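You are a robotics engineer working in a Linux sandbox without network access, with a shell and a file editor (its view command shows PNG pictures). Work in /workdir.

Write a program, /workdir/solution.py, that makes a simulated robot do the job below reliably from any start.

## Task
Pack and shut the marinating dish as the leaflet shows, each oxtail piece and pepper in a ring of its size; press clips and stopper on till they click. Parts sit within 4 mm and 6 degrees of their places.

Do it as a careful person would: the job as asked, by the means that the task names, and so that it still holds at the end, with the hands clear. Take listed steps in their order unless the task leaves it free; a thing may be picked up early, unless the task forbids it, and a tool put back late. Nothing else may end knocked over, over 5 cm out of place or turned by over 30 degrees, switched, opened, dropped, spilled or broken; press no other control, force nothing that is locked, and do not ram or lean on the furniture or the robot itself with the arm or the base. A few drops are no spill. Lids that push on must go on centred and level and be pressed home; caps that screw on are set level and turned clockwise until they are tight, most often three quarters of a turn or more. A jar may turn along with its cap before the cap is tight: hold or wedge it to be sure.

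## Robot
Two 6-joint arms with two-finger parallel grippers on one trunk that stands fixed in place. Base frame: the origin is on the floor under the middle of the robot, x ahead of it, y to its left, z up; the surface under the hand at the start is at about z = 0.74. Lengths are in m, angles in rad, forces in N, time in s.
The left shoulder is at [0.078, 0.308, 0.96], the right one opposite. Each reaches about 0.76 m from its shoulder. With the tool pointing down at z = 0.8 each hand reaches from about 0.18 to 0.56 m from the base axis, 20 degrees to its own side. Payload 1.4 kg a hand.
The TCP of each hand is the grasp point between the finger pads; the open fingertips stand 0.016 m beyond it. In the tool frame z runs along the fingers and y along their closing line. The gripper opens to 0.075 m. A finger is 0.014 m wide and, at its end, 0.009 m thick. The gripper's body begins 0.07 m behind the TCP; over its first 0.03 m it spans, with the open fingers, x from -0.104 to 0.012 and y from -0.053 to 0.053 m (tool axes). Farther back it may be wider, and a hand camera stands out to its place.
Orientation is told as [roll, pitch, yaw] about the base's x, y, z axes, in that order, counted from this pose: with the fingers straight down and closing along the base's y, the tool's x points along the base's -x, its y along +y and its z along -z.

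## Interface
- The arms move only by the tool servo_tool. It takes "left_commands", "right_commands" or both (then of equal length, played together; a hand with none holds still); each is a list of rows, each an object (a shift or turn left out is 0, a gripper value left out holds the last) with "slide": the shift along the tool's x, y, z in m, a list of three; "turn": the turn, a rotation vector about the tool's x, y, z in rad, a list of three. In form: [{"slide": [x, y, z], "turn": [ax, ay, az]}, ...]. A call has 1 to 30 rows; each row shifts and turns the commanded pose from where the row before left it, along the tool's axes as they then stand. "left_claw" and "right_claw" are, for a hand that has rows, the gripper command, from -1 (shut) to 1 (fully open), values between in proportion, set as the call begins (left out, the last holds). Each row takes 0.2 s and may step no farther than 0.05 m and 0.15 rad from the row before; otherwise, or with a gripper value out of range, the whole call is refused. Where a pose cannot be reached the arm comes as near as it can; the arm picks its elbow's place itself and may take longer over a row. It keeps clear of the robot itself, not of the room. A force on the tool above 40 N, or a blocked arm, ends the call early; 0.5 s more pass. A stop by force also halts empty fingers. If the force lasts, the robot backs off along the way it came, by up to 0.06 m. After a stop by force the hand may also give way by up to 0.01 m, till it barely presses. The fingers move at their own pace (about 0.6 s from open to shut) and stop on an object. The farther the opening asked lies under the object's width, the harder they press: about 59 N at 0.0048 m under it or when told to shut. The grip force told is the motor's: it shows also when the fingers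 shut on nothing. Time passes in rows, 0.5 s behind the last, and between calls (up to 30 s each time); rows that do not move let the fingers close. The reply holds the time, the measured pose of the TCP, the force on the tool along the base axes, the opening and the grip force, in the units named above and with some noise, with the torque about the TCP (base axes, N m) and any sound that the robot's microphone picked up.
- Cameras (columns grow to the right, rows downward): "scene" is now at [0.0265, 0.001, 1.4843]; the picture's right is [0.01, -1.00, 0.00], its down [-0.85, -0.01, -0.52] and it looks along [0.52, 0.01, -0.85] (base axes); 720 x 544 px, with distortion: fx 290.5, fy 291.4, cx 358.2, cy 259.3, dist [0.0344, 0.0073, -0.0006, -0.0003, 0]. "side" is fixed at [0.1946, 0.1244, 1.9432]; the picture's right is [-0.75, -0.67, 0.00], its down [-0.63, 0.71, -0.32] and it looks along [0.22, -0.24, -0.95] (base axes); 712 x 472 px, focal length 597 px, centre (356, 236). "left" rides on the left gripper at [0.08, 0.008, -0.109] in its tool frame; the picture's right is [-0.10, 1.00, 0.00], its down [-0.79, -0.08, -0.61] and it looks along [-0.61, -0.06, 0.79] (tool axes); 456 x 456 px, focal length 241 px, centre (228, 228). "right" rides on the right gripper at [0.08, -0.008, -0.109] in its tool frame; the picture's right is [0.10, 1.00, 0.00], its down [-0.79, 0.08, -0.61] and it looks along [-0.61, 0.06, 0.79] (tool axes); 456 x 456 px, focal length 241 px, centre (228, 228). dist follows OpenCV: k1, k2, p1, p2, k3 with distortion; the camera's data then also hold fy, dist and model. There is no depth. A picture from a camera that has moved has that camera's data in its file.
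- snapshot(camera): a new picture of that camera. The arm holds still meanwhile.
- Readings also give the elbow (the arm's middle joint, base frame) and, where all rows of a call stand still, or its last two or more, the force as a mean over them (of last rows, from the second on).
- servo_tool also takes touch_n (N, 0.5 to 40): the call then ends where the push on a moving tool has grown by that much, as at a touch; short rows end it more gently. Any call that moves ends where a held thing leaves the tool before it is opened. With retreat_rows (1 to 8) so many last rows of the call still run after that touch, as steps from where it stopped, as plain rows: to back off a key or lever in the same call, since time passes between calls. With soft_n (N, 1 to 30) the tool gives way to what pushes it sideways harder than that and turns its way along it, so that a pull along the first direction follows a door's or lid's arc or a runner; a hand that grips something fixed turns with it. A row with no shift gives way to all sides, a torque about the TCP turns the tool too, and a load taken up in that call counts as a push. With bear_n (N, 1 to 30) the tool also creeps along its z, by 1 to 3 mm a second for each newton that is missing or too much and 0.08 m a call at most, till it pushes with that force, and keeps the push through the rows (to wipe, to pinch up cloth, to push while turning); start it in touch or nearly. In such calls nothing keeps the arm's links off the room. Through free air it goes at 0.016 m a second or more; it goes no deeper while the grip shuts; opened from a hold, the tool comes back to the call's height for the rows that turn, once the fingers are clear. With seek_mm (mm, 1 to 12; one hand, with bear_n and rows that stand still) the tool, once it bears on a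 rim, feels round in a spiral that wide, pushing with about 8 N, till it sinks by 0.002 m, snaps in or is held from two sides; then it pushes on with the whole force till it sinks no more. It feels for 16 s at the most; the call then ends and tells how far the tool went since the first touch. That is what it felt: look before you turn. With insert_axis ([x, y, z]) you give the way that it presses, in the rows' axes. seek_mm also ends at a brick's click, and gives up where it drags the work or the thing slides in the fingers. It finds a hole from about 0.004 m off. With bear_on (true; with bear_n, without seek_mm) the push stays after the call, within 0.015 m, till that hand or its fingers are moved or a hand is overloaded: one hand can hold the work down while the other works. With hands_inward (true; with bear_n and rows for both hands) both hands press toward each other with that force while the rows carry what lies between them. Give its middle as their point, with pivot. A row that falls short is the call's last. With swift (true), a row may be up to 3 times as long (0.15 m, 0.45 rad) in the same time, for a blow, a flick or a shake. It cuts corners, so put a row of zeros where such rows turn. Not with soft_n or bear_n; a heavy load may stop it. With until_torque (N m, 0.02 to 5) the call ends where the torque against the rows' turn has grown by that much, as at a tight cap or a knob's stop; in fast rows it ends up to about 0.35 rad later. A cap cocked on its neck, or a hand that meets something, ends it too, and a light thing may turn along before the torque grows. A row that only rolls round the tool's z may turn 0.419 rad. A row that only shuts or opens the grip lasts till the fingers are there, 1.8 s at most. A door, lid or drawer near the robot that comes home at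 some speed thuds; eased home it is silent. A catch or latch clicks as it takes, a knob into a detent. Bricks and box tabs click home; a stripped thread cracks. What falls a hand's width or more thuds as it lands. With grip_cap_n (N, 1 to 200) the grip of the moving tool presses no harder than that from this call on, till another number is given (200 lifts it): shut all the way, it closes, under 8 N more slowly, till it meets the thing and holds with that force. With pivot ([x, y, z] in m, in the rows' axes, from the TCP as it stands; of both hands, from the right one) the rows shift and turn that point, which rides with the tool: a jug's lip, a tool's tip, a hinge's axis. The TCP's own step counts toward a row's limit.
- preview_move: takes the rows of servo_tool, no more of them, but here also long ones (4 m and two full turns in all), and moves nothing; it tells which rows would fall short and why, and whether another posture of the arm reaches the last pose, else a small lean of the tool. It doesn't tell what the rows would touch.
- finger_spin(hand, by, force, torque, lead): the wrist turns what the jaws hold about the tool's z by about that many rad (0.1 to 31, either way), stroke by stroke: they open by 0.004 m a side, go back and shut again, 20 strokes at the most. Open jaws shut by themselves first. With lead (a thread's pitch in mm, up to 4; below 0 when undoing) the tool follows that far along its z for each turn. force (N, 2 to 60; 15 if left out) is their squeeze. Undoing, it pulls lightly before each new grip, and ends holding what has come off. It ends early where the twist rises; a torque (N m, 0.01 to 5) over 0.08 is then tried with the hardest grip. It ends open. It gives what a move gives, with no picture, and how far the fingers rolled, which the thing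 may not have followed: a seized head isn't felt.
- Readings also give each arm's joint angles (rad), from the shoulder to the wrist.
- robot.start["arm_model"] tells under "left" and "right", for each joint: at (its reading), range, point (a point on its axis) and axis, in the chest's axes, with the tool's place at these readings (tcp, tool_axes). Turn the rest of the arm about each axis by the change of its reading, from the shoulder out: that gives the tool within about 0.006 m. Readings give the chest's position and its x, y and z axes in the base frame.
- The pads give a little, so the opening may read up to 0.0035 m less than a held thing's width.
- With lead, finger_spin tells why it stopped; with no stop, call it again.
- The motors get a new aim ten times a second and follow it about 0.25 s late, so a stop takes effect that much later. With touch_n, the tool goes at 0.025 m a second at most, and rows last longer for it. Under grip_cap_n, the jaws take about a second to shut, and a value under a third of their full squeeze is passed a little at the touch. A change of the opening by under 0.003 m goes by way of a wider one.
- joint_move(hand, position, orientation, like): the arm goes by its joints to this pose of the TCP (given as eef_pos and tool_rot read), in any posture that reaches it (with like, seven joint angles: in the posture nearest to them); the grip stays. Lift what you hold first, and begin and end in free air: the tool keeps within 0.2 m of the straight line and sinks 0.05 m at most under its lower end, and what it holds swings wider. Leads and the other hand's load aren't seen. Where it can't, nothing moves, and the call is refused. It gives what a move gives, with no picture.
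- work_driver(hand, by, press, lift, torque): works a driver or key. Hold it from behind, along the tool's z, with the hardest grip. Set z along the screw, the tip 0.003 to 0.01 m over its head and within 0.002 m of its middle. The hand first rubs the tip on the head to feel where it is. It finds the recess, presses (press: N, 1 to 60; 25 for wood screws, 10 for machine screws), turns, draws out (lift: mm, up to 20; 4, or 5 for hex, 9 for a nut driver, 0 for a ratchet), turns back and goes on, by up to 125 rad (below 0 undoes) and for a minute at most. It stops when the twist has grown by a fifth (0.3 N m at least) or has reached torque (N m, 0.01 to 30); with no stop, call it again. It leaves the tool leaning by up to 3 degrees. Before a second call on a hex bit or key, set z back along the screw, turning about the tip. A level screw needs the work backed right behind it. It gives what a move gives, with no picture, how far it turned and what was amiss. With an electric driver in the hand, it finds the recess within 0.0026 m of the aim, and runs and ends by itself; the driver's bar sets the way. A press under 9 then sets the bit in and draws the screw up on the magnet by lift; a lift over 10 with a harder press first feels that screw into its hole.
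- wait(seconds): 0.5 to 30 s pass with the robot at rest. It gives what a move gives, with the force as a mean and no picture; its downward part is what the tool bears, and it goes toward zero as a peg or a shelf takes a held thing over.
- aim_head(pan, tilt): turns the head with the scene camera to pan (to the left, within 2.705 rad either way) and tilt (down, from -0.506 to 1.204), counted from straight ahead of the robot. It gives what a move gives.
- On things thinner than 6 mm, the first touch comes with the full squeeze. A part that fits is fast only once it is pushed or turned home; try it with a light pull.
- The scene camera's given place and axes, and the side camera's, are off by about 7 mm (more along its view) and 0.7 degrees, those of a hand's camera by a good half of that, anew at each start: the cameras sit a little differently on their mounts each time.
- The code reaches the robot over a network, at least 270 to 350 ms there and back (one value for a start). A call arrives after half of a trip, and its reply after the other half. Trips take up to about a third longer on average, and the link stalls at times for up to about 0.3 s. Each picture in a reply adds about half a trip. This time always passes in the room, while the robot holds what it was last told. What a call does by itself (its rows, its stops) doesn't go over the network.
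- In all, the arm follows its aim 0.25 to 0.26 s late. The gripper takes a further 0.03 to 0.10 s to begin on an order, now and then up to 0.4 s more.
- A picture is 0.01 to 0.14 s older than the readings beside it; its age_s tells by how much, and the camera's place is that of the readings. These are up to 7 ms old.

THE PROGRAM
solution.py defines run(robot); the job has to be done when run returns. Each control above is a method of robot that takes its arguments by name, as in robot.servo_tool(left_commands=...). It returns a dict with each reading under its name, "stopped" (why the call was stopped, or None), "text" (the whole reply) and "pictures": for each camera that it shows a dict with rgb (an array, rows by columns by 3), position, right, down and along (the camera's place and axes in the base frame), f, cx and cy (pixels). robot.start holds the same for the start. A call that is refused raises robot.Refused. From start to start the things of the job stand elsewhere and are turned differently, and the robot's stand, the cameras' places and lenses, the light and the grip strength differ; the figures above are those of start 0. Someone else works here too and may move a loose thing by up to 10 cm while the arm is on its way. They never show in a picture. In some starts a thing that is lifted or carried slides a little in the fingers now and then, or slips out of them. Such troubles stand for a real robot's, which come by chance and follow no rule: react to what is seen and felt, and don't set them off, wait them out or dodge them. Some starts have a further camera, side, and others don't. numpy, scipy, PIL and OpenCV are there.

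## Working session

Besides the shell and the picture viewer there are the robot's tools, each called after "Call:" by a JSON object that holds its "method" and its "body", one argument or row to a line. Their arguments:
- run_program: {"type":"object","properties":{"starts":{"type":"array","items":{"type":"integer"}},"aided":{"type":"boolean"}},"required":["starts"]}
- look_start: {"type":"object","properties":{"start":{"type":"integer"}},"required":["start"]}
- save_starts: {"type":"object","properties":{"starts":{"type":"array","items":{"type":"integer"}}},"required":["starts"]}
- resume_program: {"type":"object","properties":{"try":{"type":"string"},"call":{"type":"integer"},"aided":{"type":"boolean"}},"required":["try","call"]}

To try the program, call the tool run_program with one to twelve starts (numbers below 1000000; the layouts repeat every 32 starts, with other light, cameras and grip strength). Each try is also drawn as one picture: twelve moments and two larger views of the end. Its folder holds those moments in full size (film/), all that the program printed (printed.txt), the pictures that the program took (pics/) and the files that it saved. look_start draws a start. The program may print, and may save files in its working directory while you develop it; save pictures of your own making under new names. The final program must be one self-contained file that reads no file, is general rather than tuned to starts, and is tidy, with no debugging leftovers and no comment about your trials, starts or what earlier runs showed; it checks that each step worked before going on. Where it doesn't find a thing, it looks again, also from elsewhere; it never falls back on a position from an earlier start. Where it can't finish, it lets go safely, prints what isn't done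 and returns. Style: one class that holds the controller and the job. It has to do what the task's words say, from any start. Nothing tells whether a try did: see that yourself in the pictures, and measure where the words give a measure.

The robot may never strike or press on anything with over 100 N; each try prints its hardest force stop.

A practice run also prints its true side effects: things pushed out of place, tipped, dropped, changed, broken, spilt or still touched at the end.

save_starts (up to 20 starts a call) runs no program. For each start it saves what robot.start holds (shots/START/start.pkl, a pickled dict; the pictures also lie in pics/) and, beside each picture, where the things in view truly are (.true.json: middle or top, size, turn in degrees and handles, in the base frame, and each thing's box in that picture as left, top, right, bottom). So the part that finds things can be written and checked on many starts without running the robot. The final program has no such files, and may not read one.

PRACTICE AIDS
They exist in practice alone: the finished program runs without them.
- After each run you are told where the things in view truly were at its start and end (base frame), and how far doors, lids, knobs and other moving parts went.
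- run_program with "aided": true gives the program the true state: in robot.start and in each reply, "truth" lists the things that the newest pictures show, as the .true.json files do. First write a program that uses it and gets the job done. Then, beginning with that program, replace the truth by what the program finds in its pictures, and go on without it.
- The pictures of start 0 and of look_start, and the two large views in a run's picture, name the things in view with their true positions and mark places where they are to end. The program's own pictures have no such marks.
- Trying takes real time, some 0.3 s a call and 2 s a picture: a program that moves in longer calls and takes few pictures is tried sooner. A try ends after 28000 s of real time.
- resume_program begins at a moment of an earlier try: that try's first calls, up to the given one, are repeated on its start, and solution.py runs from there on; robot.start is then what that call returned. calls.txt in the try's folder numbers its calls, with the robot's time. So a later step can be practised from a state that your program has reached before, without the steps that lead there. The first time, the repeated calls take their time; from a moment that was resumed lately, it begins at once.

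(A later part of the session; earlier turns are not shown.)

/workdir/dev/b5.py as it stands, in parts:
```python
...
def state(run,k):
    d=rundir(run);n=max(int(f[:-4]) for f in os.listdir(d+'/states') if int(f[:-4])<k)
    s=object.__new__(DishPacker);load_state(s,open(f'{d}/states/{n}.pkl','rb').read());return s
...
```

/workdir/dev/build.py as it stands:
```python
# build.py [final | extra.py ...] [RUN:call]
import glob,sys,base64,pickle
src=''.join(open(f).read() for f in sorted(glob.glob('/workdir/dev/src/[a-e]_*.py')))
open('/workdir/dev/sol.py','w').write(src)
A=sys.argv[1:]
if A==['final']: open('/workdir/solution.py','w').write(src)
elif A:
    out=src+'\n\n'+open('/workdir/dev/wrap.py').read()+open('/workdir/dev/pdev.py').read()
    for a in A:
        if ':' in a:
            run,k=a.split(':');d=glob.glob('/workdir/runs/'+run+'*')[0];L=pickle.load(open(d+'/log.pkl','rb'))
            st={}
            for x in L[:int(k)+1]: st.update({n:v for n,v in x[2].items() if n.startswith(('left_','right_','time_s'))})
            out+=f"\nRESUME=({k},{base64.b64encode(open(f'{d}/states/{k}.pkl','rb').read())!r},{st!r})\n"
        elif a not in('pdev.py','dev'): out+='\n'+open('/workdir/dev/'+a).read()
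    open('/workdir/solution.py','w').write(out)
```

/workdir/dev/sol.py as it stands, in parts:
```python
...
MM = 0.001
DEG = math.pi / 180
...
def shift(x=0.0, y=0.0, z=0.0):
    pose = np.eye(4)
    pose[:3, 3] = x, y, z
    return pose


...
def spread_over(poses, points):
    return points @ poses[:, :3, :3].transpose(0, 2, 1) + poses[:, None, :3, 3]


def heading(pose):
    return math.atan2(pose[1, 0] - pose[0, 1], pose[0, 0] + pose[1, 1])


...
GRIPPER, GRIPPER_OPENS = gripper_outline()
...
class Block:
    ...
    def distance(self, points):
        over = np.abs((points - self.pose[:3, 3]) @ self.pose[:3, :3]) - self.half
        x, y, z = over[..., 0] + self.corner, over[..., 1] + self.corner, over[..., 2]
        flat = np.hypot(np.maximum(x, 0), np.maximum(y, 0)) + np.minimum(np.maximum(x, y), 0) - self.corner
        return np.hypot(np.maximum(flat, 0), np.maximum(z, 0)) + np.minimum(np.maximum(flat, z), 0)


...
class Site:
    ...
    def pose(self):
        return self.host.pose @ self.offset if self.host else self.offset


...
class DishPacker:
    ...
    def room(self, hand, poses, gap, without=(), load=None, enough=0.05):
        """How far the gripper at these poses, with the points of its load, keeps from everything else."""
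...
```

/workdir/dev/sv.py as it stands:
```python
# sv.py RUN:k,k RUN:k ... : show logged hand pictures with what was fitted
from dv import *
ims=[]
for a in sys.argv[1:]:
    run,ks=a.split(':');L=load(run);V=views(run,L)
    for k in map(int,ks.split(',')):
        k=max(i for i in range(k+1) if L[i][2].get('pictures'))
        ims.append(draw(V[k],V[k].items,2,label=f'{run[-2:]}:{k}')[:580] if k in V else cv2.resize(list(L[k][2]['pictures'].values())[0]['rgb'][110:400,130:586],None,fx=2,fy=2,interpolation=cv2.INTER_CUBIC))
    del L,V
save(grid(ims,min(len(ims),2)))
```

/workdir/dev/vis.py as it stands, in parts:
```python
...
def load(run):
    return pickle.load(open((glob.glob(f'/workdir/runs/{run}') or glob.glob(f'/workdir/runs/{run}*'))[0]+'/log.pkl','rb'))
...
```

```bash
cd /workdir/dev; sed -n 341,700p src/e_job.py
```

```text
        floor = goal[2, 3] + height
        for leeway in (0.0013, 0.0017, 0.0022):     # an early stop may be friction, so it counts by half
            miss = (self.take_aim(carry, 0.004, floor - max(height, 0) / 2) - self.tool(hand))[:2, 3]
            if np.linalg.norm(miss) < leeway + 0.0007 * caught:
                return
            miss *= min(1, 0.004 / np.linalg.norm(miss))
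            self.home_in(hand, shift(*miss, floor + CLEAR - self.tool(hand)[2, 3]) @ self.tool(hand), self.lag(hand))

    def insert(self, carry, goal):
        """Lead the rack or the lid past the dish's rim; where it catches, the torque tells on which side."""
        hand, depth, lid = carry.hand, carry.site.depth, carry.thing.kind is LID
        through = -0.004 if lid else depth - 0.016
        way, hint, untried = None, np.zeros(3), [carry.site.pose()[:3, :2] @ way for way in AROUND]
        for sway in (0, 0, 3, 3, 5, 5):
            self.lower(hand, goal, (depth + 0.024,))
            if way is not None:
                goal = shift(*way * (0.0015 if lid else 0.003)) @ self.take_aim(carry, 0.006)
            self.lower(hand, goal, (depth + 0.012,))
            lag, free = self.lag(hand), self.state[hand + "_torque"]
            self.touch_down(hand, shift(z=through + 0.012) @ goal, depth - through - 0.008)
            height = self.lower(hand, goal, (through,))
            x, y, _ = np.subtract(self.state[hand + "_torque"], free)
            if height > through + 0.008 and sway:
                self.push(hand, goal, lag, 3, sway)
                height = self.lower(hand, goal, (through,))
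            if height < through + 0.008:
                break
            hint += np.array([y, -x, 0]) / (math.hypot(x, y) + 0.05)
            way = untried.pop(np.argmax(untried @ hint / np.linalg.norm(untried, axis=1)))
        if lid:
            self.push(hand, goal, lag, 3, 2)
            self.push(hand, goal, lag, 12)
        elif height > through + 0.008 or self.lower(hand, goal, (0.024,)) > 0.033 or self.touch_down(hand, goal) > 0.013:
            raise Setback("the rack does not go in")

    def clicked(self):
        return self.heard.rfind("snap") > self.heard.rfind("pop")

    def click(self, carry, goal):
        """Lead a clip or the stopper in by sight, and press till it clicks."""
        hand, depth, self.heard = carry.hand, carry.site.depth, ""

        def aim(nudge):
            return shift(*carry.site.pose()[:3, :2] @ nudge) @ self.take_aim(carry, 0.004)

        for nudge in NUDGES:
            self.lower(hand, goal, (depth + 0.015, depth + 0.006))
            goal = aim(nudge)
            if apart(goal, self.tool(hand)) > 0.0015:
                self.lower(hand, goal, (depth + 0.003,))
            free = self.lag(hand)
            leaning = free + give(hand, self.joints(hand, goal)) @ (0, 0, -2.5)
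            if self.lower(hand, goal, (depth - 0.008,)) < depth - 0.003 and not self.clicked():
                goal = aim(nudge)
                self.lower(hand, goal, (-0.003,))
                for force, sway in ((2, 0), (1, 2), (1, 3.5), (10, 0)):
                    if not self.clicked():
                        self.push(hand, goal, leaning, force, sway)
            if self.clicked() or carry.thing.kind is STOPPER and self.height(hand, goal) < 0.004:
                carry.thing.seat = carry.site
                return self.glide(hand, [self.tool(hand)], end_lag=leaning)
            self.straight(hand, shift(z=depth + 0.022) @ goal, 0.01, end_lag=free)
        raise Setback("the " + carry.thing.kind.name + " does not go in")

    def press(self, hand, thing, tool):
        """Press a clip or the stopper home with the shut fingertips, the hand turned as in the given pose."""
        top = thing.pose[:3, 3] + (0, 0, thing.hull()[:, 2].max())
        goal = shift(*top - apply(tool, (np.clip(-40 * tool[2, 0], -7, 7) * MM, 0, 16 * MM))) @ tool
        self.heard = ""
        self.travel(hand, shift(z=0.03) @ goal)
        self.drive(hand, [], 4, gap=0, grip_cap_n=30)
        self.lower(hand, goal, (0.016, 0.007))
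        free = self.lag(hand)
        self.lower(hand, goal, (-0.003,))
        for force, sway in ((6, 0), (14, 0), (8, 2), (22, 0)):
            if not self.clicked():
                self.push(hand, goal, free, force, sway)
        self.straight(hand, shift(z=HOVER) @ goal, end_lag=0)

    def put(self, carry):
        hand, site, kind = carry.hand, carry.site, carry.thing.kind
        if carry.slide is not None:
            self.drag(carry)
        elif kind in FOOD + (RACK,) and self.nearly_on(carry.thing, site):
            self.lift(hand, 0.018)
            self.settle(carry)
        elif not site.final:
            self.touch_down(hand, self.bring(carry))
        elif kind in FOOD:
            self.lower(hand, self.bring(carry), (site.depth + 0.005, 0.017))
            self.settle(carry)
        else:
            (self.insert if kind in FLAT else self.click)(carry, self.bring(carry))
        self.stand(carry.thing, site.pose() @ turn(2, heading(self.held(hand)) - heading(site.pose())))
        return self.release(hand)

    def correct(self, carry, tool):
        """Take the thing with the tool in this pose, and move it by as much as it is off its seat."""
        hand, thing, site = carry.hand, carry.thing, carry.site.pose()
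        seat = site @ turn(2, self.spin_on(site, thing))
        gap = self.arms[hand].held_gap + RELEASE if thing.kind in FOOD else self.opening(carry, tool)[0]
        self.travel(hand, self.above(hand, tool, gap, self.rise(thing.pose), [thing]), gap)
        self.close_on(carry, tool, gap, np.linalg.solve(tool, thing.pose))
        if thing.kind is RACK:
            self.lift(hand, 0.018)
        self.touch_down(hand, seat @ np.linalg.inv(self.arms[hand].in_hand), 0.004)
        self.stand(thing, seat)
        return self.release(hand)

    # ------------------------------------------------------------ checking

    def host_in_view(self, hand, host, view=None, near=None, points=None):
        """A picture of the host and its pose in it; if the given picture will not do, others are taken."""
        views = []
        while len(views) < 3:
            if view is None:
                whole = apply(self.one(DISH).pose, box(0, 0, 140, 82, 45, 45))
                view = self.go_and_look(hand, whole if points is None or views else points, views, near=near)
            pose = self.locate(view, host)
            if pose is not None:
                self.update(host, pose)
                return view, pose
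            views, view = views + [view], None
        raise Setback("the " + host.kind.name + " is not where it was seen")

    @staticmethod
    def spin_on(seat, thing):
        """The turn on the seat that is nearest to the thing's heading among those that leave it well placed."""
        turned = heading(thing.pose) - heading(seat)
        return turned if thing.kind.turns == ANY else turned - wrap(turned, math.pi)

    def measure(self, view, host_pose, thing, site):
        """How far the thing is from its site in this picture, as a step in the site's axes; None if it is not seen."""
        place, spin = host_pose @ site.offset, turn(2, self.spin_on(site.pose(), thing))
        known, thing.pose = thing.pose, place @ spin
        pose = self.locate(view, thing, 0.015, free=True)
        thing.pose = known
        if pose is None:
            return None
        miss = between(place @ spin, pose)
        self.stand(thing, site.pose() @ spin @ upright(miss[0], miss[1], 0, miss[5]))
        return miss

    @staticmethod
    def sits(kind, miss, leeway):
        highest = miss[2] + abs(miss[3]) * 0.078 + abs(miss[4]) * 0.12
        off = np.linalg.norm(miss[:2])
        if kind is LID:
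            return off < 0.0032 and highest < 0.0045
        return off < leeway if kind in FOOD else off + 0.04 * abs(miss[5]) < leeway and highest < 0.009

    def confirm(self, carry, tool):
        """Look where the thing has come to rest, and set it right if need be; it is done only once it is on its seat."""
        hand, thing, site, kind = carry.hand, carry.thing, carry.site, carry.thing.kind
        if kind in CLICKING and site.final and not self.clicked():
            thing.seat = None
            self.press(hand, thing, tool)
            thing.seat = site if self.clicked() else None
        if kind in CLICKING or thing.seat or not site.final:
            return
        for may_correct in (True, True, True, False):
            eye = self.tool(hand) @ MOUNT[hand]
            steep = kind in FOOD and apart(eye, thing.pose) < math.tan(12 * DEG) * (eye[2, 3] - thing.pose[2, 3] - 0.03)
            points = apply(thing.pose, thing.hull()) if kind in FOOD else None
            view, host_pose = self.host_in_view(hand, site.host, self.look(hand) if steep else None, points=points)
            miss = self.measure(view, host_pose, thing, site)
            if miss is None:
                raise Setback("the " + kind.name + " is not where it was put", thing)
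            leeway = min((1.4 if kind is RACK else 2.4) + 0.3 * thing.tries, 3.4) * MM
            thing.seat, thing.tries = site if self.sits(kind, miss, leeway) else None, thing.tries + 1
            if thing.seat or kind is LID or not may_correct or np.linalg.norm(miss[:2]) > 0.008:
                return
            tool = self.correct(carry, tool)

    def on_lid(self):
        return [thing for thing in self.all(*CLICKING) if thing.seat]

    def press_again(self):
        """After a pop, press the parts on the lid in turn till the missing click comes, or else see which one is off."""
        for thing in self.on_lid():
            carry = self.direct(thing, thing.seat, self.options(thing, thing.pose))
            if self.latched < len(self.on_lid()) and np.isfinite(carry.cost):
                self.park(OTHER[carry.hand])
                self.host_in_view(carry.hand, thing.seat.host, near=thing.pose @ carry.grasp())
                self.press(carry.hand, thing, thing.pose @ carry.grasp())
        if self.latched < len(self.on_lid()):
            self.inspect(self.on_lid())
        self.latched = len(self.on_lid())

    def inspect(self, things):
        """Look whether these things are all still on their seats; those that are not count as loose again."""
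        host = things[0].seat.host
        hand = min(SIDE, key=lambda hand: (not self.arms[hand].calibrated, np.linalg.norm(host.pose[:3, 3] - SHOULDER[hand])))
        self.park(OTHER[hand])
        view, dish_pose = self.host_in_view(hand, host.seat.host) if host.kind is RACK else (None, None)
        if view:        # the rack creeps a little as it is packed
            self.measure(view, dish_pose, host, host.seat)
        view, host_pose = self.host_in_view(hand, host, view)
        for thing in things:
            known = thing.pose
            if self.measure(view, host_pose, thing, thing.seat) is not None and apart(known, thing.pose) < 0.002:
                thing.pose = known
                continue
            miss = self.measure(*self.host_in_view(hand, host, points=apply(thing.pose, thing.hull())), thing, thing.seat)
            if miss is None or not self.sits(thing.kind, miss, min(2.6 + 0.3 * thing.tries, 3.5) * MM):
                free = np.isfinite(self.direct(thing, thing.seat, self.options(thing, thing.pose)).cost)
                thing.seat = None if free or miss is None or not self.sits(thing.kind, miss, 5 * MM) else thing.seat

    def centred(self, rack):
        """The pose that the rack would have in the very middle of the dish."""
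        return rack.seat.pose() @ turn(2, self.spin_on(rack.seat.pose(), rack))

    def centre_rack(self):
        """Shift the packed rack to the middle of the dish if a part of its load is too far out; False if there is no need."""
        rack = self.one(RACK)
        places = [self.centred(rack) @ offset for kind, _, offsets, _ in STEPS if kind in FOOD for offset in offsets]
        worst = max(apart(rack.pose, self.centred(rack)),
                    *(min(apart(food.pose, place) for place in places) for food in self.all(*FOOD)))
        if worst < (3.0 + 0.2 * self.centrings) * MM or self.centrings == 3:
            return False
        carry = self.direct(rack, rack.seat, self.options(rack, rack.pose))
        if not np.isfinite(carry.cost):
            return False
        hand, self.centrings, self.stirred = carry.hand, self.centrings + 1, True
        self.park(OTHER[hand])
        self.travel(hand, shift(z=self.rise(rack.pose)) @ rack.pose @ carry.grasp(), 0.03)
        self.host_in_view(hand, rack, self.look(hand))
        self.correct(carry, rack.pose @ carry.grasp())
        return True

    # ------------------------------------------------------------ the job

    def put_back(self, hand):
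        """Set what the hand holds down where it came from."""
        thing, tool = self.arms[hand].holds, self.tool(hand)
        back = thing.pose @ np.linalg.inv(self.arms[hand].in_hand)
        if apart(tool, back) > 0.02 or np.linalg.norm(between(tool, back)[3:]) > 5 * DEG:
            self.straight(hand, shift(z=np.clip(0.87 - tool[2, 3], 0, 0.07)) @ tool, end_lag=0)
            self.travel(hand, shift(z=self.rise(thing.pose)) @ back)
        return self.touch_down(hand, back)

    def let_go(self):
        """Free both hands: what is still held goes back, or else straight down till it rests."""
        for hand, arm in self.arms.items():
            if arm.holds and self.gap(hand) < arm.held_gap - 0.008:
                self.things.remove(arm.holds)
                arm.holds = None
            if thing := arm.holds:
                if not thing.seat and self.attempt(lambda: self.put_back(hand)) is None:
                    self.straight(hand, shift(z=TABLE - self.held(hand)[2, 3]) @ self.tool(hand), 0.007, touch_n=12)
                    self.stand(thing, self.held(hand))
                self.release(hand)
            elif self.tool(hand)[2, 3] < 0.85:
                self.drive(hand, [], 3, gap=self.gap(hand) + 0.008)
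                self.straight(hand, shift(z=min(0.07, 0.87 - self.tool(hand)[2, 3])) @ self.tool(hand))

    def to_do(self):
        """The leaflet's steps that are not done, each with its empty seats."""
        def empty(kind, offset):
            return not any(thing.seat and apart(thing.seat.offset, offset) < 0.01 for thing in self.all(kind))

        steps = [(kind, host, [offset for offset in offsets if empty(kind, offset)], depth) for kind, host, offsets, depth in STEPS]
        return [entry for entry in steps if entry[2]]

    def advance(self):
        """Make the next move of the job; False once all is done."""
        if self.latched < len(self.on_lid()):
            self.press_again()
        if self.stirred and (packed := [food for food in self.all(*FOOD) if food.seat]):
            self.inspect(packed)
        self.stirred = False
        if not self.to_do():
            return False
        kind, host, offsets, depth = self.to_do()[0]
        if kind is LID and not self.covered() and self.centre_rack():
            return True
        self.scan(OXTAIL if kind in OXTAIL else (kind,))
        if not self.loose(kind):
            raise Setback("a " + kind.name + " is not to be seen", *self.loose(*OXTAIL))
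        for hand, arm in self.arms.items():
            if not arm.calibrated and (hand == "left" or kind is not RACK):
                self.calibrate(hand)
        if host is RACK:        # a rack that is off the dish's middle is partly made up for
            offsets = [step(between(self.one(RACK).pose, self.centred(self.one(RACK))) * 0.4) @ offset for offset in offsets]
        carry = self.plan(self.loose(kind), [Site(self.one(host), offset, depth, True) for offset in offsets])
        if not self.arms[carry.hand].calibrated:
            self.calibrate(carry.hand)
            return True
        self.park(OTHER[carry.hand])
        if self.grasp(carry):
            self.stirred = kind in FOOD and carry.site.final
            self.confirm(carry, self.put(carry))
        return True

    def attempt(self, *moves):
        """The result of the last of these moves, or None if one of them meets with a setback."""
        try:
            return [move() for move in moves][-1]
        except (Setback, self.robot.Refused, ArithmeticError, ValueError, cv2.error) as setback:
            print("Setback:", *setback.args[:1])
            self.shunned += [(hand, self.tool(hand)) for hand, arm in self.arms.items() if not arm.parked]
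            self.things = [thing for thing in self.things if thing.seat or thing not in setback.args[1:]]
            return None

    def run(self):
        self.call("aim_head", pan=-0.12, tilt=1.0)
        busy, idle, most = None, 0, 0
        while busy is not False and idle < PATIENCE:
            busy = self.attempt(self.advance) if busy else self.attempt(self.let_go, self.survey, self.advance)
            seated = sum(thing.seat is not None for thing in self.things)
            idle, most = 0 if seated > most else idle + 1, max(most, seated)
        self.attempt(self.let_go)
        for hand in SIDE:
            self.attempt(lambda: self.park(hand))
        missing = ", ".join(f"{len(offsets)} x {kind.name}" for kind, _, offsets, _ in self.to_do())
        print("Not done: " + missing if missing else "The dish is packed and shut.")


def run(robot):
    DishPacker(robot).run()
```

```bash
cd /workdir; ls runs | tail -20; cat dev/sm.sh; R=$(ls -d runs/*034*71* | head -1); echo $R; grep -n -A14 "SETBACK" $R/notes.txt | cut -c1-220 | head -50
```

```text
030_start64
030_start73
030_start74
031_start67
031_start74
031_start81
032_start64
032_start66
032_start67
032_start86
033_start66
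033_start70
033_start86
033_start88
033_start95
034_start65
034_start71
034_start72
034_start79
034_start88
#!/bin/bash
# sm.sh RUN : short account of a run
grep "PLAN\|SETBACK\|EXCEPTION\|CORRECT\|PRESS\|pop\|reach\|force\|would" /workdir/runs/$1*/notes.txt | sed -e 's/\.[0-9]\b//g' -e 's/ cpu.*//' -e 's/ oxtail//' -e 's/ spin.*skew/ skew/' -e 's/ spin.*//' -e 's/ 7[0-9][0-9]\]/]/g' -e 's/PLAN //' -e 's/ [0-9]*s / /' | cut -c1-130
grep INSPECTED /workdir/runs/$1*/notes.txt | tail -1 | cut -c1-200
runs/034_start71
462:514 1308s SETBACK the clip is not where it was seen
463-516 1313s   !!  stopped in row 7 (right hand): the force on the tool passed its limit at 40 N (the readings are from after the stop); the commanded pose is now the measured one
464-518 1319s survey 17 dish[-11.0 -2.3 -0.0 -0.3] clip[-12.8 -3.4 0.0 5.8] clip[-9.9 -2.2 0.0 3.8] stop[-9.0 -1.1 0.0 67.8]
465-519 1319s survey 17 dish[-11.0 -2.3 -0.0 -0.3] clip[-12.8 -3.4 0.0 5.8] clip[-9.9 -2.2 0.0 3.8] stop[-9.0 -1.1 0.0 67.8]
466-519 1319s PLAN clip [611.1 -45.2 740.0] right REST [356.0 -500.0 740.0] cost 8.1 w37 face 270 tilt 36 spin 120   cpu 2.7
467-521 1331s    locate clip NONE sup 0.02 c0.03 seen 0.99 h0 moved [-14.6 -28.4 -0.0 -0.0 0.0 -13.9] err[14.3 18.6 -0.0 -10.1]
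468-523 1334s    locate clip  sup 0.93 c0.72 seen 0.99 h0 moved [-4.2 -13.6 0.5 0.1 -0.0 -3.4] err[-0.9 8.8 0.5 0.5]
469-523 1334s  take False gap 53.2
470-526 1343s survey 17 dish[-11.0 -2.3 -0.0 -0.3] clip[-12.8 -3.4 0.0 5.8] clip[-0.9 8.8 0.0 0.5] stop[-9.0 -1.1 0.0 67.8]
471-526 1343s PLAN clip [620.1 -34.2 740.0] right REST [356.0 -500.0 740.0] cost 8.7 w37 face 270 tilt 36 spin 120 skew -12 roll 0  cpu 2.4
472-528 1352s    locate clip  sup 0.95 c0.73 seen 0.99 h0 moved [1.1 2.5 1.0 0.1 -0.0 -0.8] err[-3.0 7.0 1.0 -0.4]
473-529 1354s   lower [36.0] at [2.1 1.0 39.5] F[-1.4 -1.4 -0.2] M[-0.2 -0.5] lag[1.3 2.5 4.7]
474-531 1359s   lower [13.0 0.0] at [0.9 -0.3 1.1] F[-1.4 0.2 0.1] M[-0.3 0.0] lag[-2.6 2.4 -1.8]
475-532 1360s  take True gap 37.8
476-535 1369s    hold sup 0.51 c0.41 seen 0.62 h0 gap 37.8 moved [0.4 -0.2 0.6 0.0 -0.0 -0.5] err[-7.4 -1.0 -0.4 -0.5]
```

```bash
cd /workdir/dev; cat src/a_geom.py
```

```text
"""Pack the marinating dish with rack, peppers and oxtail, then shut it with lid, clips and stopper."""
import copy
import math
from dataclasses import dataclass, field, replace

import cv2
import numpy as np
from scipy.optimize import least_squares, linear_sum_assignment
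from scipy.spatial.transform import Rotation

MM = 0.001
DEG = math.pi / 180
TABLE = 0.74
SIDE = {"right": 1, "left": -1}
OTHER = {"right": "left", "left": "right"}


# ---------------------------------------------------------------- poses (4 x 4 matrices)

def shift(x=0.0, y=0.0, z=0.0):
    pose = np.eye(4)
    pose[:3, 3] = x, y, z
    return pose


def turn(axis, angle):
    """Turn about axis 0, 1 or 2; an array of angles gives an array of poses."""
    angle = np.asarray(angle, float)
    pose = np.tile(np.eye(4), angle.shape + (1, 1))
    i, j = (axis + 1) % 3, (axis + 2) % 3
    pose[..., i, i] = pose[..., j, j] = np.cos(angle)
    pose[..., j, i] = np.sin(angle)
    pose[..., i, j] = -np.sin(angle)
    return pose


def upright(x, y, z, yaw=0.0):
    return shift(x, y, z) @ turn(2, yaw)


def step(twist):
    """The pose that a shift (first three numbers) and a rotation vector (last three) lead to."""
    pose = shift(*twist[:3])
    pose[:3, :3] = cv2.Rodrigues(np.array(twist[3:6], float))[0]
    return pose


def between(a, b):
    """The step from pose a to pose b, in the axes of a."""
    pose = np.linalg.solve(a, b)
    return np.r_[pose[:3, 3], Rotation.from_matrix(pose[:3, :3]).as_rotvec()]


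def apply(pose, points):
    return np.asarray(points) @ pose[:3, :3].T + pose[:3, 3]


def spread_over(poses, points):
    return points @ poses[:, :3, :3].transpose(0, 2, 1) + poses[:, None, :3, 3]


def heading(pose):
    return math.atan2(pose[1, 0] - pose[0, 1], pose[0, 0] + pose[1, 1])


def lean(pose):
    return math.acos(min(1.0, max(-1.0, pose[2, 2])))


def apart(a, b):
    return math.hypot(a[0, 3] - b[0, 3], a[1, 3] - b[1, 3])


def wrap(angle, period=2 * math.pi):
    return (angle + period / 2) % period - period / 2


DOWN = np.diag([-1.0, 1.0, -1.0, 1.0])


# ---------------------------------------------------------------- the arms

SHOULDER = {"right": np.array([0.06, -0.3, 0.96]), "left": np.array([0.06, 0.3, 0.96])}
UPPER_ARM, FOREARM, CRANK, WRIST = 0.264, math.hypot(0.06, 0.245), math.atan2(0.06, 0.245), 0.074
FLANGE = np.array([0.044, 0.0, 0.1663])
LOWEST = np.array([-2.4, -1.536, CRANK, -1.536, -1.536, -2.059])
HIGHEST = np.array([2.4, 2.059, 3.054, 1.536, 1.536, 2.059])
STIFFNESS = np.array([80.0, 80.0, 80.0, 10.0, 10.0, 10.0])      # N m a radian
MOUNT = {hand: upright(0.0801, -side * 0.0079, -0.1093, (90 - side * 5.6) * DEG) @ turn(0, -37.74 * DEG)
         for hand, side in SIDE.items()}                        # the camera in the tool's frame, as it is told


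def forward(hand, q):
    return (upright(*SHOULDER[hand], q[0]) @ shift(0.02) @ turn(1, q[1]) @ shift(z=UPPER_ARM) @ turn(1, q[2])
            @ shift(-0.06, 0, 0.245) @ turn(1, q[3]) @ shift(z=WRIST) @ turn(0, q[4]) @ turn(2, q[5]) @ shift(*FLANGE))


def inverse(hand, pose):
    """Joint angles for one tool pose or an array of them; a pose too far away gives a straight elbow."""
    axes = pose[..., :3, :3]
    wrist = pose[..., :3, 3] - axes @ FLANGE - SHOULDER[hand]
    swing = np.arctan2(wrist[..., 1], wrist[..., 0])
    m = turn(2, -swing)[..., :3, :3] @ axes
    pitch = np.arctan2(m[..., 0, 2], m[..., 2, 2]) % (2 * math.pi)
    out = np.hypot(wrist[..., 0], wrist[..., 1]) - 0.02 - WRIST * np.sin(pitch)
    up = wrist[..., 2] - WRIST * np.cos(pitch)
    bend = np.arccos(np.clip((out ** 2 + up ** 2 - UPPER_ARM ** 2 - FOREARM ** 2) / (2 * UPPER_ARM * FOREARM), -1, 1))
    raised = np.arctan2(out, up) - np.arctan2(FOREARM * np.sin(bend), UPPER_ARM + FOREARM * np.cos(bend))
    return np.stack([swing, raised, bend + CRANK, pitch - raised - bend - CRANK,
                     np.arcsin(np.clip(-m[..., 1, 2], -1, 1)), np.arctan2(m[..., 1, 0], m[..., 1, 1])], -1)


def give(hand, q):
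    """By how much the joints' aims must lead for each newton that the tool is to push along x, y and z."""
    slopes = np.array([(forward(hand, q + 1e-5 * axis) - forward(hand, q))[:3, 3] / 1e-5 for axis in np.eye(6)])
    return slopes / STIFFNESS[:, None]


def gripper_outline():
    """Points on the edges of the shut gripper, and for each the way in which it moves as the jaws open."""
    def line(a, b, spacing):
        return np.linspace(a, b, int(np.linalg.norm(np.subtract(a, b)) / spacing) + 2)

    steps = [(16, -7, 7, 9.5, 4.5), (4.5, -34, 7, 10, 4.5), (-13, -54, 8, 18, 5), (-32.5, -104, 12, 20, 8)]
    finger = np.vstack([np.vstack([line((fin, y, z), (back, y, z), spacing) for y in (0, thick)]
                                  + [[(x, thick / 2, z) for x in (fin, back)]]
                                  + [[(x, y, z - 9) for x in (fin, back) for y in (0, thick)]])
                        for z, fin, back, thick, spacing in steps])
    body = [line((x, -53, z), (x, 53, z), 18) for x in (-104, 12) for z in (-62, -100)]
    body += [line((-104, y, -62), (12, y, -62), 18) for y in (-53, 53)]
    body += [line((12, y, -102), (66, y, -102), 14) for y in (-14, 14)]
    body += [line((x, -22, z), (x, 22, z), 15) for x, z in ((62, -104), (82, -92), (100, -108), (98, -132))]
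    body = np.vstack(body)
    points = np.vstack([finger, finger * (1, -1, 1), body]) * MM
    return points, np.outer(np.repeat([0.5, -0.5, 0.0], [len(finger), len(finger), len(body)]), (0, 1, 0))


GRIPPER, GRIPPER_OPENS = gripper_outline()
FINGER = np.array([(x, y, z) for z, fin, back, thick in ((16, -7, 7, 9), (-24, -37, 9, 14), (-54, -104, 12, 17))
                   for x in (fin, back) for y in (0, thick)]) * MM     # as the camera sees it, level by level
WIDEST = 0.075
PINCH = 0.010       # how far beyond the TCP the pads hold a part


@dataclass
class Block:
    """An obstacle: a box about the origin of its pose, with rounded upright edges."""
    pose: np.ndarray
    half: np.ndarray
    corner: float = 0.0

    def distance(self, points):
        over = np.abs((points - self.pose[:3, 3]) @ self.pose[:3, :3]) - self.half
        x, y, z = over[..., 0] + self.corner, over[..., 1] + self.corner, over[..., 2]
        flat = np.hypot(np.maximum(x, 0), np.maximum(y, 0)) + np.minimum(np.maximum(x, y), 0) - self.corner
        return np.hypot(np.maximum(flat, 0), np.maximum(z, 0)) + np.minimum(np.maximum(flat, z), 0)


def clearance(points, blocks, enough):
    """For each row of points, the least distance to the table and to the blocks, as far as it is under enough."""
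    cloud = points.reshape(-1, 3)
    x, y, z = np.ascontiguousarray(cloud.T)
    least = np.minimum(z - TABLE, enough)
    low, high = np.array([x.min(), y.min(), z.min()]), np.array([x.max(), y.max(), z.max()])
    for block in blocks:
        middle, reach = block.pose[:3, 3], np.abs(block.pose[:3, :3]) @ block.half + enough
        if (low < middle + reach).all() and (high > middle - reach).all():
            near = np.flatnonzero(z < middle[2] + reach[2])
            near = near[(np.abs(x[near] - middle[0]) < reach[0]) & (np.abs(y[near] - middle[1]) < reach[1])]
            least[near] = np.minimum(least[near], block.distance(cloud[near]))
    return least.reshape(points.shape[:-1]).min(-1)
```

```bash
cd /workdir; R=runs/034_start71; sed -n 450,463p $R/notes.txt | cut -c1-200; grep -n "^ *51[0-7]\b" $R/calls.txt | cut -c1-260; cat dev/b5.py | head -40; cat dev/wrap.py dev/pdev.py | head -150
```

```text
502 1280s    hold sup 0.96 c0.80 seen 0.42 h0 gap 36.1 moved [0.1 -0.0 0.4 0.0 0.0 0.0] err[-9.9 -2.1 -0.3 0.4]
502 1280s    locate lid  sup 0.88 c0.79 seen 0.54 h0 moved [0.2 0.0 -2.0 -0.0 -0.6 -0.1] err[-10.5 -1.5 -3.0 -0.1]
502 1280s   aim: tool off [-1.0 0.8 -9.2 0.0 -0.1 -0.5] world [0.8 0.2 9.2] TRUE[-0.1 0.7 8.0 0.0] tilt 1 EST[0.7 0.2 8.7]
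503 1283s   lower [-3.0] at [0.4 0.5 1.5] F[-0.2 0.0 3.2] M[0.2 0.4] lag[0.5 -0.5 -6.1]
504 1284s   !! snap 
504 1284s   lead [420.9 -368.4 805.8] F[-1.4 0.3 3.7] M[0.0 -2.1] lag[-8.7 -0.3 -10.0]
505 1286s   push (2, 0) at [0.2 1.0 0.5] [-0.0 0.0 -0.3] F[-1.9 -0.9 1.9] M[-0.1 -2.9] lag[-4.9 0.1 -6.7]
508 1291s  CONFIRM clip True TRUE[-0.1 0.7 8.0 0.0] tilt 1 EST[0.0 0.0 0.0]
510 1296s survey 17 dish[-11.0 -2.3 -0.0 -0.3] clip[-12.8 -3.4 0.0 5.8] clip[-11.9 -2.1 0.0 2.7] stop[-9.0 -1.1 0.0 67.8]
510 1296s PLAN clip [601.1 -128.1 740.0] right REST [356.0 -468.0 740.0] cost 5.5 w37 face 90 tilt -15 spin 165 skew 12 roll 0  cpu 3.2
512 1306s    locate clip NONE sup 0.00 c0.00 seen 0.69 h0 moved [13.7 31.1 0.0 0.0 -0.0 -24.0] 
514 1308s    locate clip NONE sup 0.00 c0.00 seen 0.52 h0 moved [20.5 46.6 0.0 0.0 -0.0 -24.0] 
514 1308s SETBACK the clip is not where it was seen
516 1313s   !!  stopped in row 7 (right hand): the force on the tool passed its limit at 40 N (the readings are from after the stop); the commanded pose is now the measured one
510:510 1296.0 s snapshot
511:511 1305.5 s servo_tool
512:512 1305.8 s snapshot
513:513 1308.4 s wait
514:514 1308.8 s snapshot
515:515 1310.8 s servo_tool
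516:516 1313.3 s servo_tool
517:517 1319.4 s servo_tool
from dv import *
import sol,os
G=vars(sol);exec(open('wrap.py').read(),G);load_state=G['load_state']
def state(run,k):
    d=rundir(run);n=max(int(f[:-4]) for f in os.listdir(d+'/states') if int(f[:-4])<k)
    s=object.__new__(DishPacker);load_state(s,open(f'{d}/states/{n}.pkl','rb').read());return s
def looks(s,mode):
    dish,rack=s.one(DISH),s.one(RACK);parts=[]
    if 'r' in mode: parts+=[(rack,[RING_WALLS])]
    if 'g' in mode: parts+=[(dish,DISH.layers)]
    if 'f' in mode: parts+=[(f,[(c,l*float(mode[-3:]),S) for c,l,S in f.kind.layers]) for f in s.all(*FOOD)]
    layers={}
    for part,shown in parts:
        place=np.linalg.solve(dish.pose,part.pose)
        for c,l,S in shown: layers.setdefault((c,l if c!='glass' else .05),[]).extend(apply(place,x) for x in S)
    return replace(DISH,layers=[(*k,v) for k,v in layers.items()])
if __name__=='__main__':
  for run in sys.argv[1:]:
    L=load(run);V=views(run,L)
    for k,v in V.items():
        names=[a.name for a,_ in v.items]
        if 'lid' in names and 'dish' in names:
            s=state(run,k);lid=dict((a.name,b) for a,b in v.items)['lid'];dish=s.one(DISH)
            if apart(lid,dish.pose)>.04: continue
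            T={kindof(t):tpose(t) for t in v.truth if kindof(t) in (LID,DISH)}
            if len(T)<2: continue
            def rel(D,P):
                if abs(wrap(heading(D)-heading(dish.pose)))>2: D=D@turn(2,math.pi)
                return apply(np.linalg.inv(D),P[:3,3])/MM
            tl=next(t for t in v.truth if kindof(t) is LID);TL=T[LID].copy();TL[2,3]=tl['centre'][2]-.017
            out=f'{run[-7:]} {k} z{rel(T[DISH],TL)[2]:.0f}'
            for mode in ('f0.3','f0.2','f.12','fg0.2'):
                s.guise=lambda t,m=mode:looks(s,m);un=DishPacker.unobstructed
                s.unobstructed=(lambda view,t:view) if 'f' in mode else (lambda view,t:un(s,view,t))
                for a in s.arms.values(): a.holds=None
                F=[];f0=sol.fit
                def ff(*a,**kw): F.append(f0(*a,**kw));return F[-1]
                sol.fit=ff;p=s.locate(v,dish);sol.fit=f0
                e=rel(F[-1].pose,lid)-rel(T[DISH],TL)
                out+=f" |{mode}{'!' if p is None else ' '}s{F[-1].support:.2f} "+' '.join('%4.1f'%x for x in e)
import pickle as _pk, time as _tm
np.set_printoptions(precision=3,suppress=True,linewidth=170)
KINDS={'clip':CLIP,'dish':DISH,'rack':RACK,'lid':LID,'pepper':PEPPER,'small':SMALL,'large':LARGE,'stopper':STOPPER}
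def kindof(t): return next((v for k,v in KINDS.items() if k in t['name']),None)
def tpose(t): return upright(*t['centre'][:2],t['foot_top_z'][0],t['yaw']*DEG)
def mmdeg(x): return np.r_[x[:3]/MM,x[3:6]/DEG].round(1)
class Logged:
    def __init__(s,robot):
        s.r=robot;s.start=robot.start;s.Refused=robot.Refused;s.log=[('start',{},dict(robot.start))];s.truth=robot.start.get('truth');s.notes=[]
    def __getattr__(s,name):
        def f(**kw):
            r=getattr(s.r,name)(**kw);s.log.append((name,kw,dict(r,pictures={n:dict(p,rgb=cv2.imencode('.jpg',p['rgb'],[cv2.IMWRITE_JPEG_QUALITY,97,cv2.IMWRITE_JPEG_SAMPLING_FACTOR,cv2.IMWRITE_JPEG_SAMPLING_FACTOR_444])[1]) for n,p in r.get('pictures',{}).items()})))
            if r.get('truth') and r.get('pictures'): s.truth=r['truth']
            return r
        return f
    def save(s): _pk.dump(s.log,open('log.pkl','wb'))
import io as _io, base64 as _b64, os as _os
def _globals():
    ks=[DISH,RACK,LID,TRAY,PEPPER,SMALL,LARGE,CLIP,STOPPER];G={k.name:k for k in ks}
    for i,st in enumerate(_STEPS0):
        for j,o in enumerate(st[2]): G[f'seat{i}_{j}']=o
    for c in (Thing,Site,Arm,Block): G[c.__name__]=c
    return G
_STEPS0=list(STEPS)
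def dump_state(s):
    ids={id(v):k for k,v in _globals().items()}
    def enc(o,memo):
        if id(o) in ids: return ('G',ids[id(o)])
        if isinstance(o,(Thing,Site,Arm,Block)):
            if id(o) in memo: return ('R',memo[id(o)])
            memo[id(o)]=n=len(memo);return ('O',type(o).__name__,n,{k:enc(v,memo) for k,v in vars(o).items()})
        if isinstance(o,(list,tuple)): return ('L' if isinstance(o,list) else 'T',[enc(v,memo) for v in o])
        if isinstance(o,dict): return ('D',{k:enc(v,memo) for k,v in o.items()})
        return ('A',o.tolist()) if isinstance(o,np.ndarray) else ('V',o.item() if isinstance(o,np.generic) else o)
    return _pk.dumps(enc({k:v for k,v in vars(s).items() if k not in ('robot','state','f')},{}))
def load_state(s,b):
    G=_globals();memo={}
    def dec(o):
        t=o[0]
        if t=='G': return G[o[1]]
        if t=='R': return memo[o[1]]
        if t=='O':
            x=memo[o[2]]=object.__new__(G[o[1]]);vars(x).update({k:dec(v) for k,v in o[3].items()});return x
        if t in 'LT': return (list if t=='L' else tuple)(dec(v) for v in o[1])
        if t=='D': return {k:dec(v) for k,v in o[1].items()}
        return np.array(o[1]) if t=='A' else o[1]
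    vars(s).update(dec(_pk.loads(b)))
RESUME=None
def tp(t):
    P=tpose(t);return P@turn(2,math.pi/2) if kindof(t) in (CLIP,LARGE,SMALL) else P
_fit=fit;_last=[None];_all=[]
def fit(*a,**k):
    _last[0]=_fit(*a,**k);_all.append(_last[0]);return _last[0]
def f1(x): return '['+' '.join('%.1f'%v for v in np.ravel(x))+']'
class Dev(DishPacker):
    def note(s,*a):
        s.f.write(f"{len(s.robot.log)-1} {s.state['time_s']:.0f}s "+' '.join(map(str,a))+'\n');s.f.flush()
    def true(s,kind,pose):
        c=[t for t in s.robot.truth or [] if kindof(t) is kind or (kind in OXTAIL and kindof(t) in OXTAIL)]
        t=min(c,key=lambda t:apart(tp(t),pose)) if c else None
        return t if t and apart(tp(t),pose)<.08 else None
    def err(s,kind,pose):
        t=s.true(kind,pose)
        if not t: return ''
        return 'err'+f1(np.r_[(pose[:3,3]-tp(t)[:3,3])/MM,wrap(heading(pose)-heading(tp(t)),2*math.pi if kind in OXTAIL else math.pi)/DEG])+(' WRONGSIZE' if kindof(t) is not kind else '')
    def rel(s,c):
        TP=s.held(c.hand) if s.arms[c.hand].holds else c.thing.pose
        t=s.true(c.thing.kind,TP);h=c.site.host and s.true(c.site.host.kind,c.site.host.pose)
        if not(t and h): return ''
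        H=tp(h);H=H@turn(2,math.pi*round(wrap(heading(c.site.host.pose)-heading(H))/math.pi))
        e=between(H@c.site.offset@turn(2,c.spin),tp(t));y=wrap(heading(tp(t))-heading(H@c.site.offset@turn(2,c.spin)),math.pi)
        P=np.linalg.solve(H@c.site.offset@turn(2,c.spin),tp(t))
        return 'TRUE'+f1(np.r_[P[:3,3]/MM,y/DEG])+f" tilt {t['tilt']}"+(' EST'+f1(np.linalg.solve(c.site.pose()@turn(2,c.spin),TP)[:3,3]/MM))
    def call(s,name,**k):
        r=super().call(name,**k)
        if r.get('heard') or r.get('stopped') or 'out of reach' in r['text'] or 'would meet' in r['text']: s.note('  !!',r.get('heard',''),r.get('stopped') or '',*[l[:200] for l in r['text'].split('\n') if 'reach' in l or 'would meet' in l])
        return r
    def look(s,h):
        v=super().look(h);s.robot.log[-1][1].update(camera_pose=v.camera,tool=v.tool,hidden=np.packbits(v.hidden),tag='',items=[]);v.items=s.robot.log[-1][1]['items'];return v
    def sg(s):
        g=_last[0];return f'sup {g.support:.2f} c{g.contrast:.2f} seen {g.seen:.2f} h{g.holes}'
    def locate(s,view,thing,*a,**k):
        _all.clear();p=super().locate(view,thing,*a,**k);_last[0]=next((g for g in _all if g.pose is p),None) or max(_all,key=lambda g:g.contrast);q=_last[0].pose
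        if hasattr(view,'items'): view.items.append((thing.kind.name,q))
        s.note('   locate',thing.kind.name,'NONE' if p is None else '',s.sg(),'moved',f1(mmdeg(between(thing.pose,q))),s.err(thing.kind,q));return p
    def check_hold(s,h,view,**k):
        arm=s.arms[h];b=arm.in_hand.copy();r=super().check_hold(h,view,**k);q=view.tool@arm.in_hand;view.items.append((arm.holds.kind.name,q))
        s.note('   hold',s.sg(),'gap %.1f'%(s.gap(h)/MM),'moved',f1(mmdeg(between(b,arm.in_hand))),s.err(arm.holds.kind,q));return r
    def calibrate(s,h):
        super().calibrate(h);s.note('calibrated',h,f1(s.arms[h].errors[:6]/DEG),f1(mmdeg(s.arms[h].errors[6:12])),f1(mmdeg(s.arms[h].errors[12:18])))
    def survey(s):
        v=super().survey();s.note('survey',len(s.things),' '.join(f'{t.kind.name[:4]}{s.err(t.kind,t.pose)[3:]}' for t in s.things if not t.seat and t.kind is not TRAY));return v
    def plan(s,*a):
        t=_tm.process_time();c=super().plan(*a);g=c.grip
        s.note('PLAN',c.thing.kind.name,f1(c.thing.pose[:3,3]/MM),c.hand,'seat' if c.site.final else 'REST',f1(c.site.pose()[:3,3]/MM),f'cost {c.cost:.1f} w{g.width} face {c.facing/DEG:.0f} tilt {c.tilt/DEG:.0f} spin {c.spin/DEG:.0f}',f'skew {g.skew/DEG:.0f} roll {g.roll/DEG:.0f}' if g.plain else '','SLIDE'+f1(mmdeg(between(s.one(DISH).pose,c.slide))) if c.slide is not None else '','cpu %.1f'%(_tm.process_time()-t));return c
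    def st(s,h): return f"F{f1(s.state[h+'_contact_force'])} M{f1(np.array(s.state[h+'_torque'][:2])*10)} lag{f1((s.arms[h].aim[:3,3]-s.reading(h)[:3,3])/MM)}"
    def lower(s,h,goal,heights,**k):
        m=super().lower(h,goal,heights,**k);s.note('  lower',f1(np.array(heights)/MM),'at',f1((s.tool(h)-goal)[:3,3]/MM),s.st(h));return m
    def push(s,h,goal,lag,*a,**k):
        r=super().push(h,goal,lag,*a,**k);s.note('  push',a,'at',f1((s.tool(h)-goal)[:3,3]/MM),f1(mmdeg(between(goal,s.tool(h)))[3:]),s.st(h));return r
    def touch_down(s,h,goal,*a):
        n=len(s.robot.log);r=super().touch_down(h,goal,*a);s.note('  touch',len(s.robot.log)-n,'h %.1f'%(r/MM),'at',f1((s.tool(h)-goal)[:3,3]/MM),s.st(h));return r
    def home_in(s,h,goal,*a):
        n=len(s.robot.log);r=super().home_in(h,goal,*a);s.note('   home',len(s.robot.log)-n,'at',f1((s.tool(h)-goal)[:3,3]/MM),s.st(h));return r
    def lead(s,h,aims):
        super().lead(h,aims)
        if len(aims)==1: s.note('  lead',f1(s.tool(h)[:3,3]/MM),s.st(h))
    def grasp(s,c):
        r=super().grasp(c);s.note(' take',r,'gap %.1f'%(s.gap(c.hand)/MM));return r
    def take_aim(s,c,*a,**k):
        g=super().take_aim(c,*a,**k);s.note('  aim: tool off',f1(mmdeg(between(g,s.tool(c.hand)))),'world',f1((s.tool(c.hand)-g)[:3,3]/MM),s.rel(c));return g
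    def sits(s,kind,miss,l):
        r=super().sits(kind,miss,l);s.note('  sits',kind.name,r,f1(mmdeg(miss)));return r
    def advance(s):
        _os.makedirs('states',exist_ok=True);open(f'states/{len(s.robot.log)-1}.pkl','wb').write(dump_state(s));return super().advance()
    def final(s):
        T=s.robot.truth or [];d=s.true(DISH,s.one(DISH).pose);r=s.true(RACK,s.one(RACK).pose)
        if not(d and r): return ''
        D,R=tp(d),tp(r);R=R@turn(2,math.pi*round(wrap(heading(D)-heading(R))/math.pi));o='rack'+f1(mmdeg(between(D,R))[[0,1,5]])
        for t in T:
            if kindof(t) in FOOD and apart(tp(t),D)<.11:
                S=[x for st in STEPS if st[0] is kindof(t) for x in st[2]];o+=' %s%.1f/%.1f%s'%(t['name'][:2],min(apart(tp(t),R@x) for x in S)/MM,min(apart(tp(t),D@x) for x in S)/MM,' TILT%d'%t['tilt'] if t['tilt']>2 else '')
        return o
    def inspect(s,things):
        super().inspect(things);s.note(' INSPECTED',all(t.seat for t in things),'est',f1(mmdeg(between(s.one(DISH).pose,s.one(RACK).pose))[[0,1,5]]),s.final())
    def press(s,h,t,tool):
        s.note(' PRESS',t.kind.name,s.latched);return super().press(h,t,tool)
    def sidestep(s,h,g,w):
        r=super().sidestep(h,g,w);s.note('  SIDESTEP',f1((r-g)[:3,3]/MM));return r
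    def attempt(s,*moves):
        def wrapped(m):
            def f():
                try: return m()
                except Setback: raise
                except Exception:
                    import traceback;s.note('EXCEPTION',traceback.format_exc()[-900:]);raise
            return f
        return super().attempt(*map(wrapped,moves))
    def correct(s,c,t):
        s.note(' CORRECT',c.thing.kind.name,s.rel(c));return super().correct(c,t)
    def confirm(s,c,t):
        try: super().confirm(c,t)
        finally: s.note(' CONFIRM',c.thing.kind.name,bool(c.thing.seat),s.rel(c))
_init=Setback.__init__
def run(robot):
    r=Logged(robot)
    if RESUME:
        r.start=dict(r.start,pictures={h:dict(position=[0,0,0],right=[1,0,0],down=[0,1,0],along=[0,0,1]) for h in SIDE});r.log+=[('pad',{},{})]*RESUME[0]
        for k,v in RESUME[2].items(): r.start.setdefault(k,v)
    s=Dev(r);s.f=open('notes.txt','w')
```

```bash
cd /workdir/dev; python build.py >/dev/null; cat > /tmp/x.py <<'E'
from b5 import *
run='034_start71'
L=load(run);s=state(run,515)
for k in (511,515,516):
    r=L[k][2];print(k,r['right_eef_pos'],r['right_tool_rot'],r['right_contact_force'],r['right_torque'],r['right_finger_gap'],r['right_joint angles'] if 'right_joint angles' in r else '')
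T=L[514][1]['tool'];print(T.round(3))
for b in s.leaflets: print('leaflet',b.pose[:3,3].round(3),heading(b.pose)/DEG,b.half)
for dz in (0,.01,.02,.04,.06):
    P=(shift(z=dz)@T)[None];pts=spread_over(P,GRIPPER+GRIPPER_OPENS*.061)
    print(dz,[round(b.distance(pts[0]).min()/MM,1) for b in s.leaflets], (s.room('right',P,.061)/MM).round(1))
print([t for t in L[0][2]['truth'] if 'leaf' in t['name']])
print(L[516][2]['text'][:600])
E
PYTHONPATH=. python /tmp/x.py; python sv.py 034_start71:512,514,518
```

```text
Traceback (most recent call last):
  File "/tmp/x.py", line 1, in <module>
    from b5 import *
  File "/workdir/dev/b5.py", line 1, in <module>
    from dv import *
  File "/workdir/dev/dv.py", line 1, in <module>
    from sol import *
  File "/workdir/dev/sol.py", line 6, in <module>
    import cv2
ModuleNotFoundError: No module named 'cv2'
```

```bash
cd /workdir/dev; echo $PYTHONPATH; PYTHONPATH=.:$PYTHONPATH python /tmp/x.py
```

```text
511 [0.6098, -0.1256, 0.8089] [0.08, 0.253, -1.707] [4.8, 0.5, 0.2] [-0.02, 0.03, 0.0] 0.0561 [0.175, 1.243, 0.0, 0.621, 1.121, 1.356, 1.909]
515 [0.6107, -0.1254, 0.8124] [0.086, 0.257, -1.707] [-2.3, -0.3, 0.6] [0.03, -0.02, -0.02] 0.0642 [0.175, 1.237, 0.0, 0.623, 1.119, 1.353, 1.909]
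516 [0.6051, -0.1286, 0.8122] [0.046, 0.241, -1.719] [-4.5, -0.8, -4.4] [0.09, 0.0, 0.0] 0.0642 [0.171, 1.271, 0.0, 0.546, 1.204, 1.356, 1.909]
[[ 0.162  0.986  0.028  0.601]
 [ 0.954 -0.164  0.253 -0.134]
 [ 0.254 -0.015 -0.967  0.805]
 [ 0.     0.     0.     1.   ]]
leaflet [1.004 0.214 0.843] 0.0 [0.05 0.21 0.15]
leaflet [0.816 0.656 0.843] 0.0 [0.05 0.21 0.15]
leaflet [ 0.81  -0.214  0.843] 0.0 [0.05 0.21 0.15]
0 [np.float64(281.6), np.float64(537.7), np.float64(67.7)] [27.8]
0.01 [np.float64(283.6), np.float64(539.1), np.float64(72.9)] [37.]
0.02 [np.float64(285.9), np.float64(540.7), np.float64(78.0)] [46.4]
0.04 [np.float64(291.5), np.float64(543.9), np.float64(88.3)] [50.]
0.06 [np.float64(298.4), np.float64(547.2), np.float64(98.6)] [50.]
[]
time_s: 1313.3
left_eef_pos: [0.036, 0.6091, 0.9567]
left_tool_rot: [-0.005, -0.017, 1.688]
left_contact_force: [-0.1, -1.4, -0.2]
left_torque: [0.01, -0.02, -0.01]
left_finger_gap: 0.053
left_finger_force: 0.1
left_joint angles: [-1.655, 0.3, 0.0, 1.569, 1.257, 1.566, 0.033]
left_elbow: [0.0549, 0.3971, 1.2132]
right_eef_pos: [0.6051, -0.1286, 0.8122]
right_tool_rot: [0.046, 0.241, -1.719]
right_contact_force: [-4.5, -0.8, -4.4]
right_torque: [0.09, 0.0, 0.0]
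right_finger_gap: 0.0642
right_finger_force: 0.0
right_joint angles: [0.171, 1.271, 0.0, 0.546, 1.204, 1.356, 1.909]
right_elbow: [0.32
```

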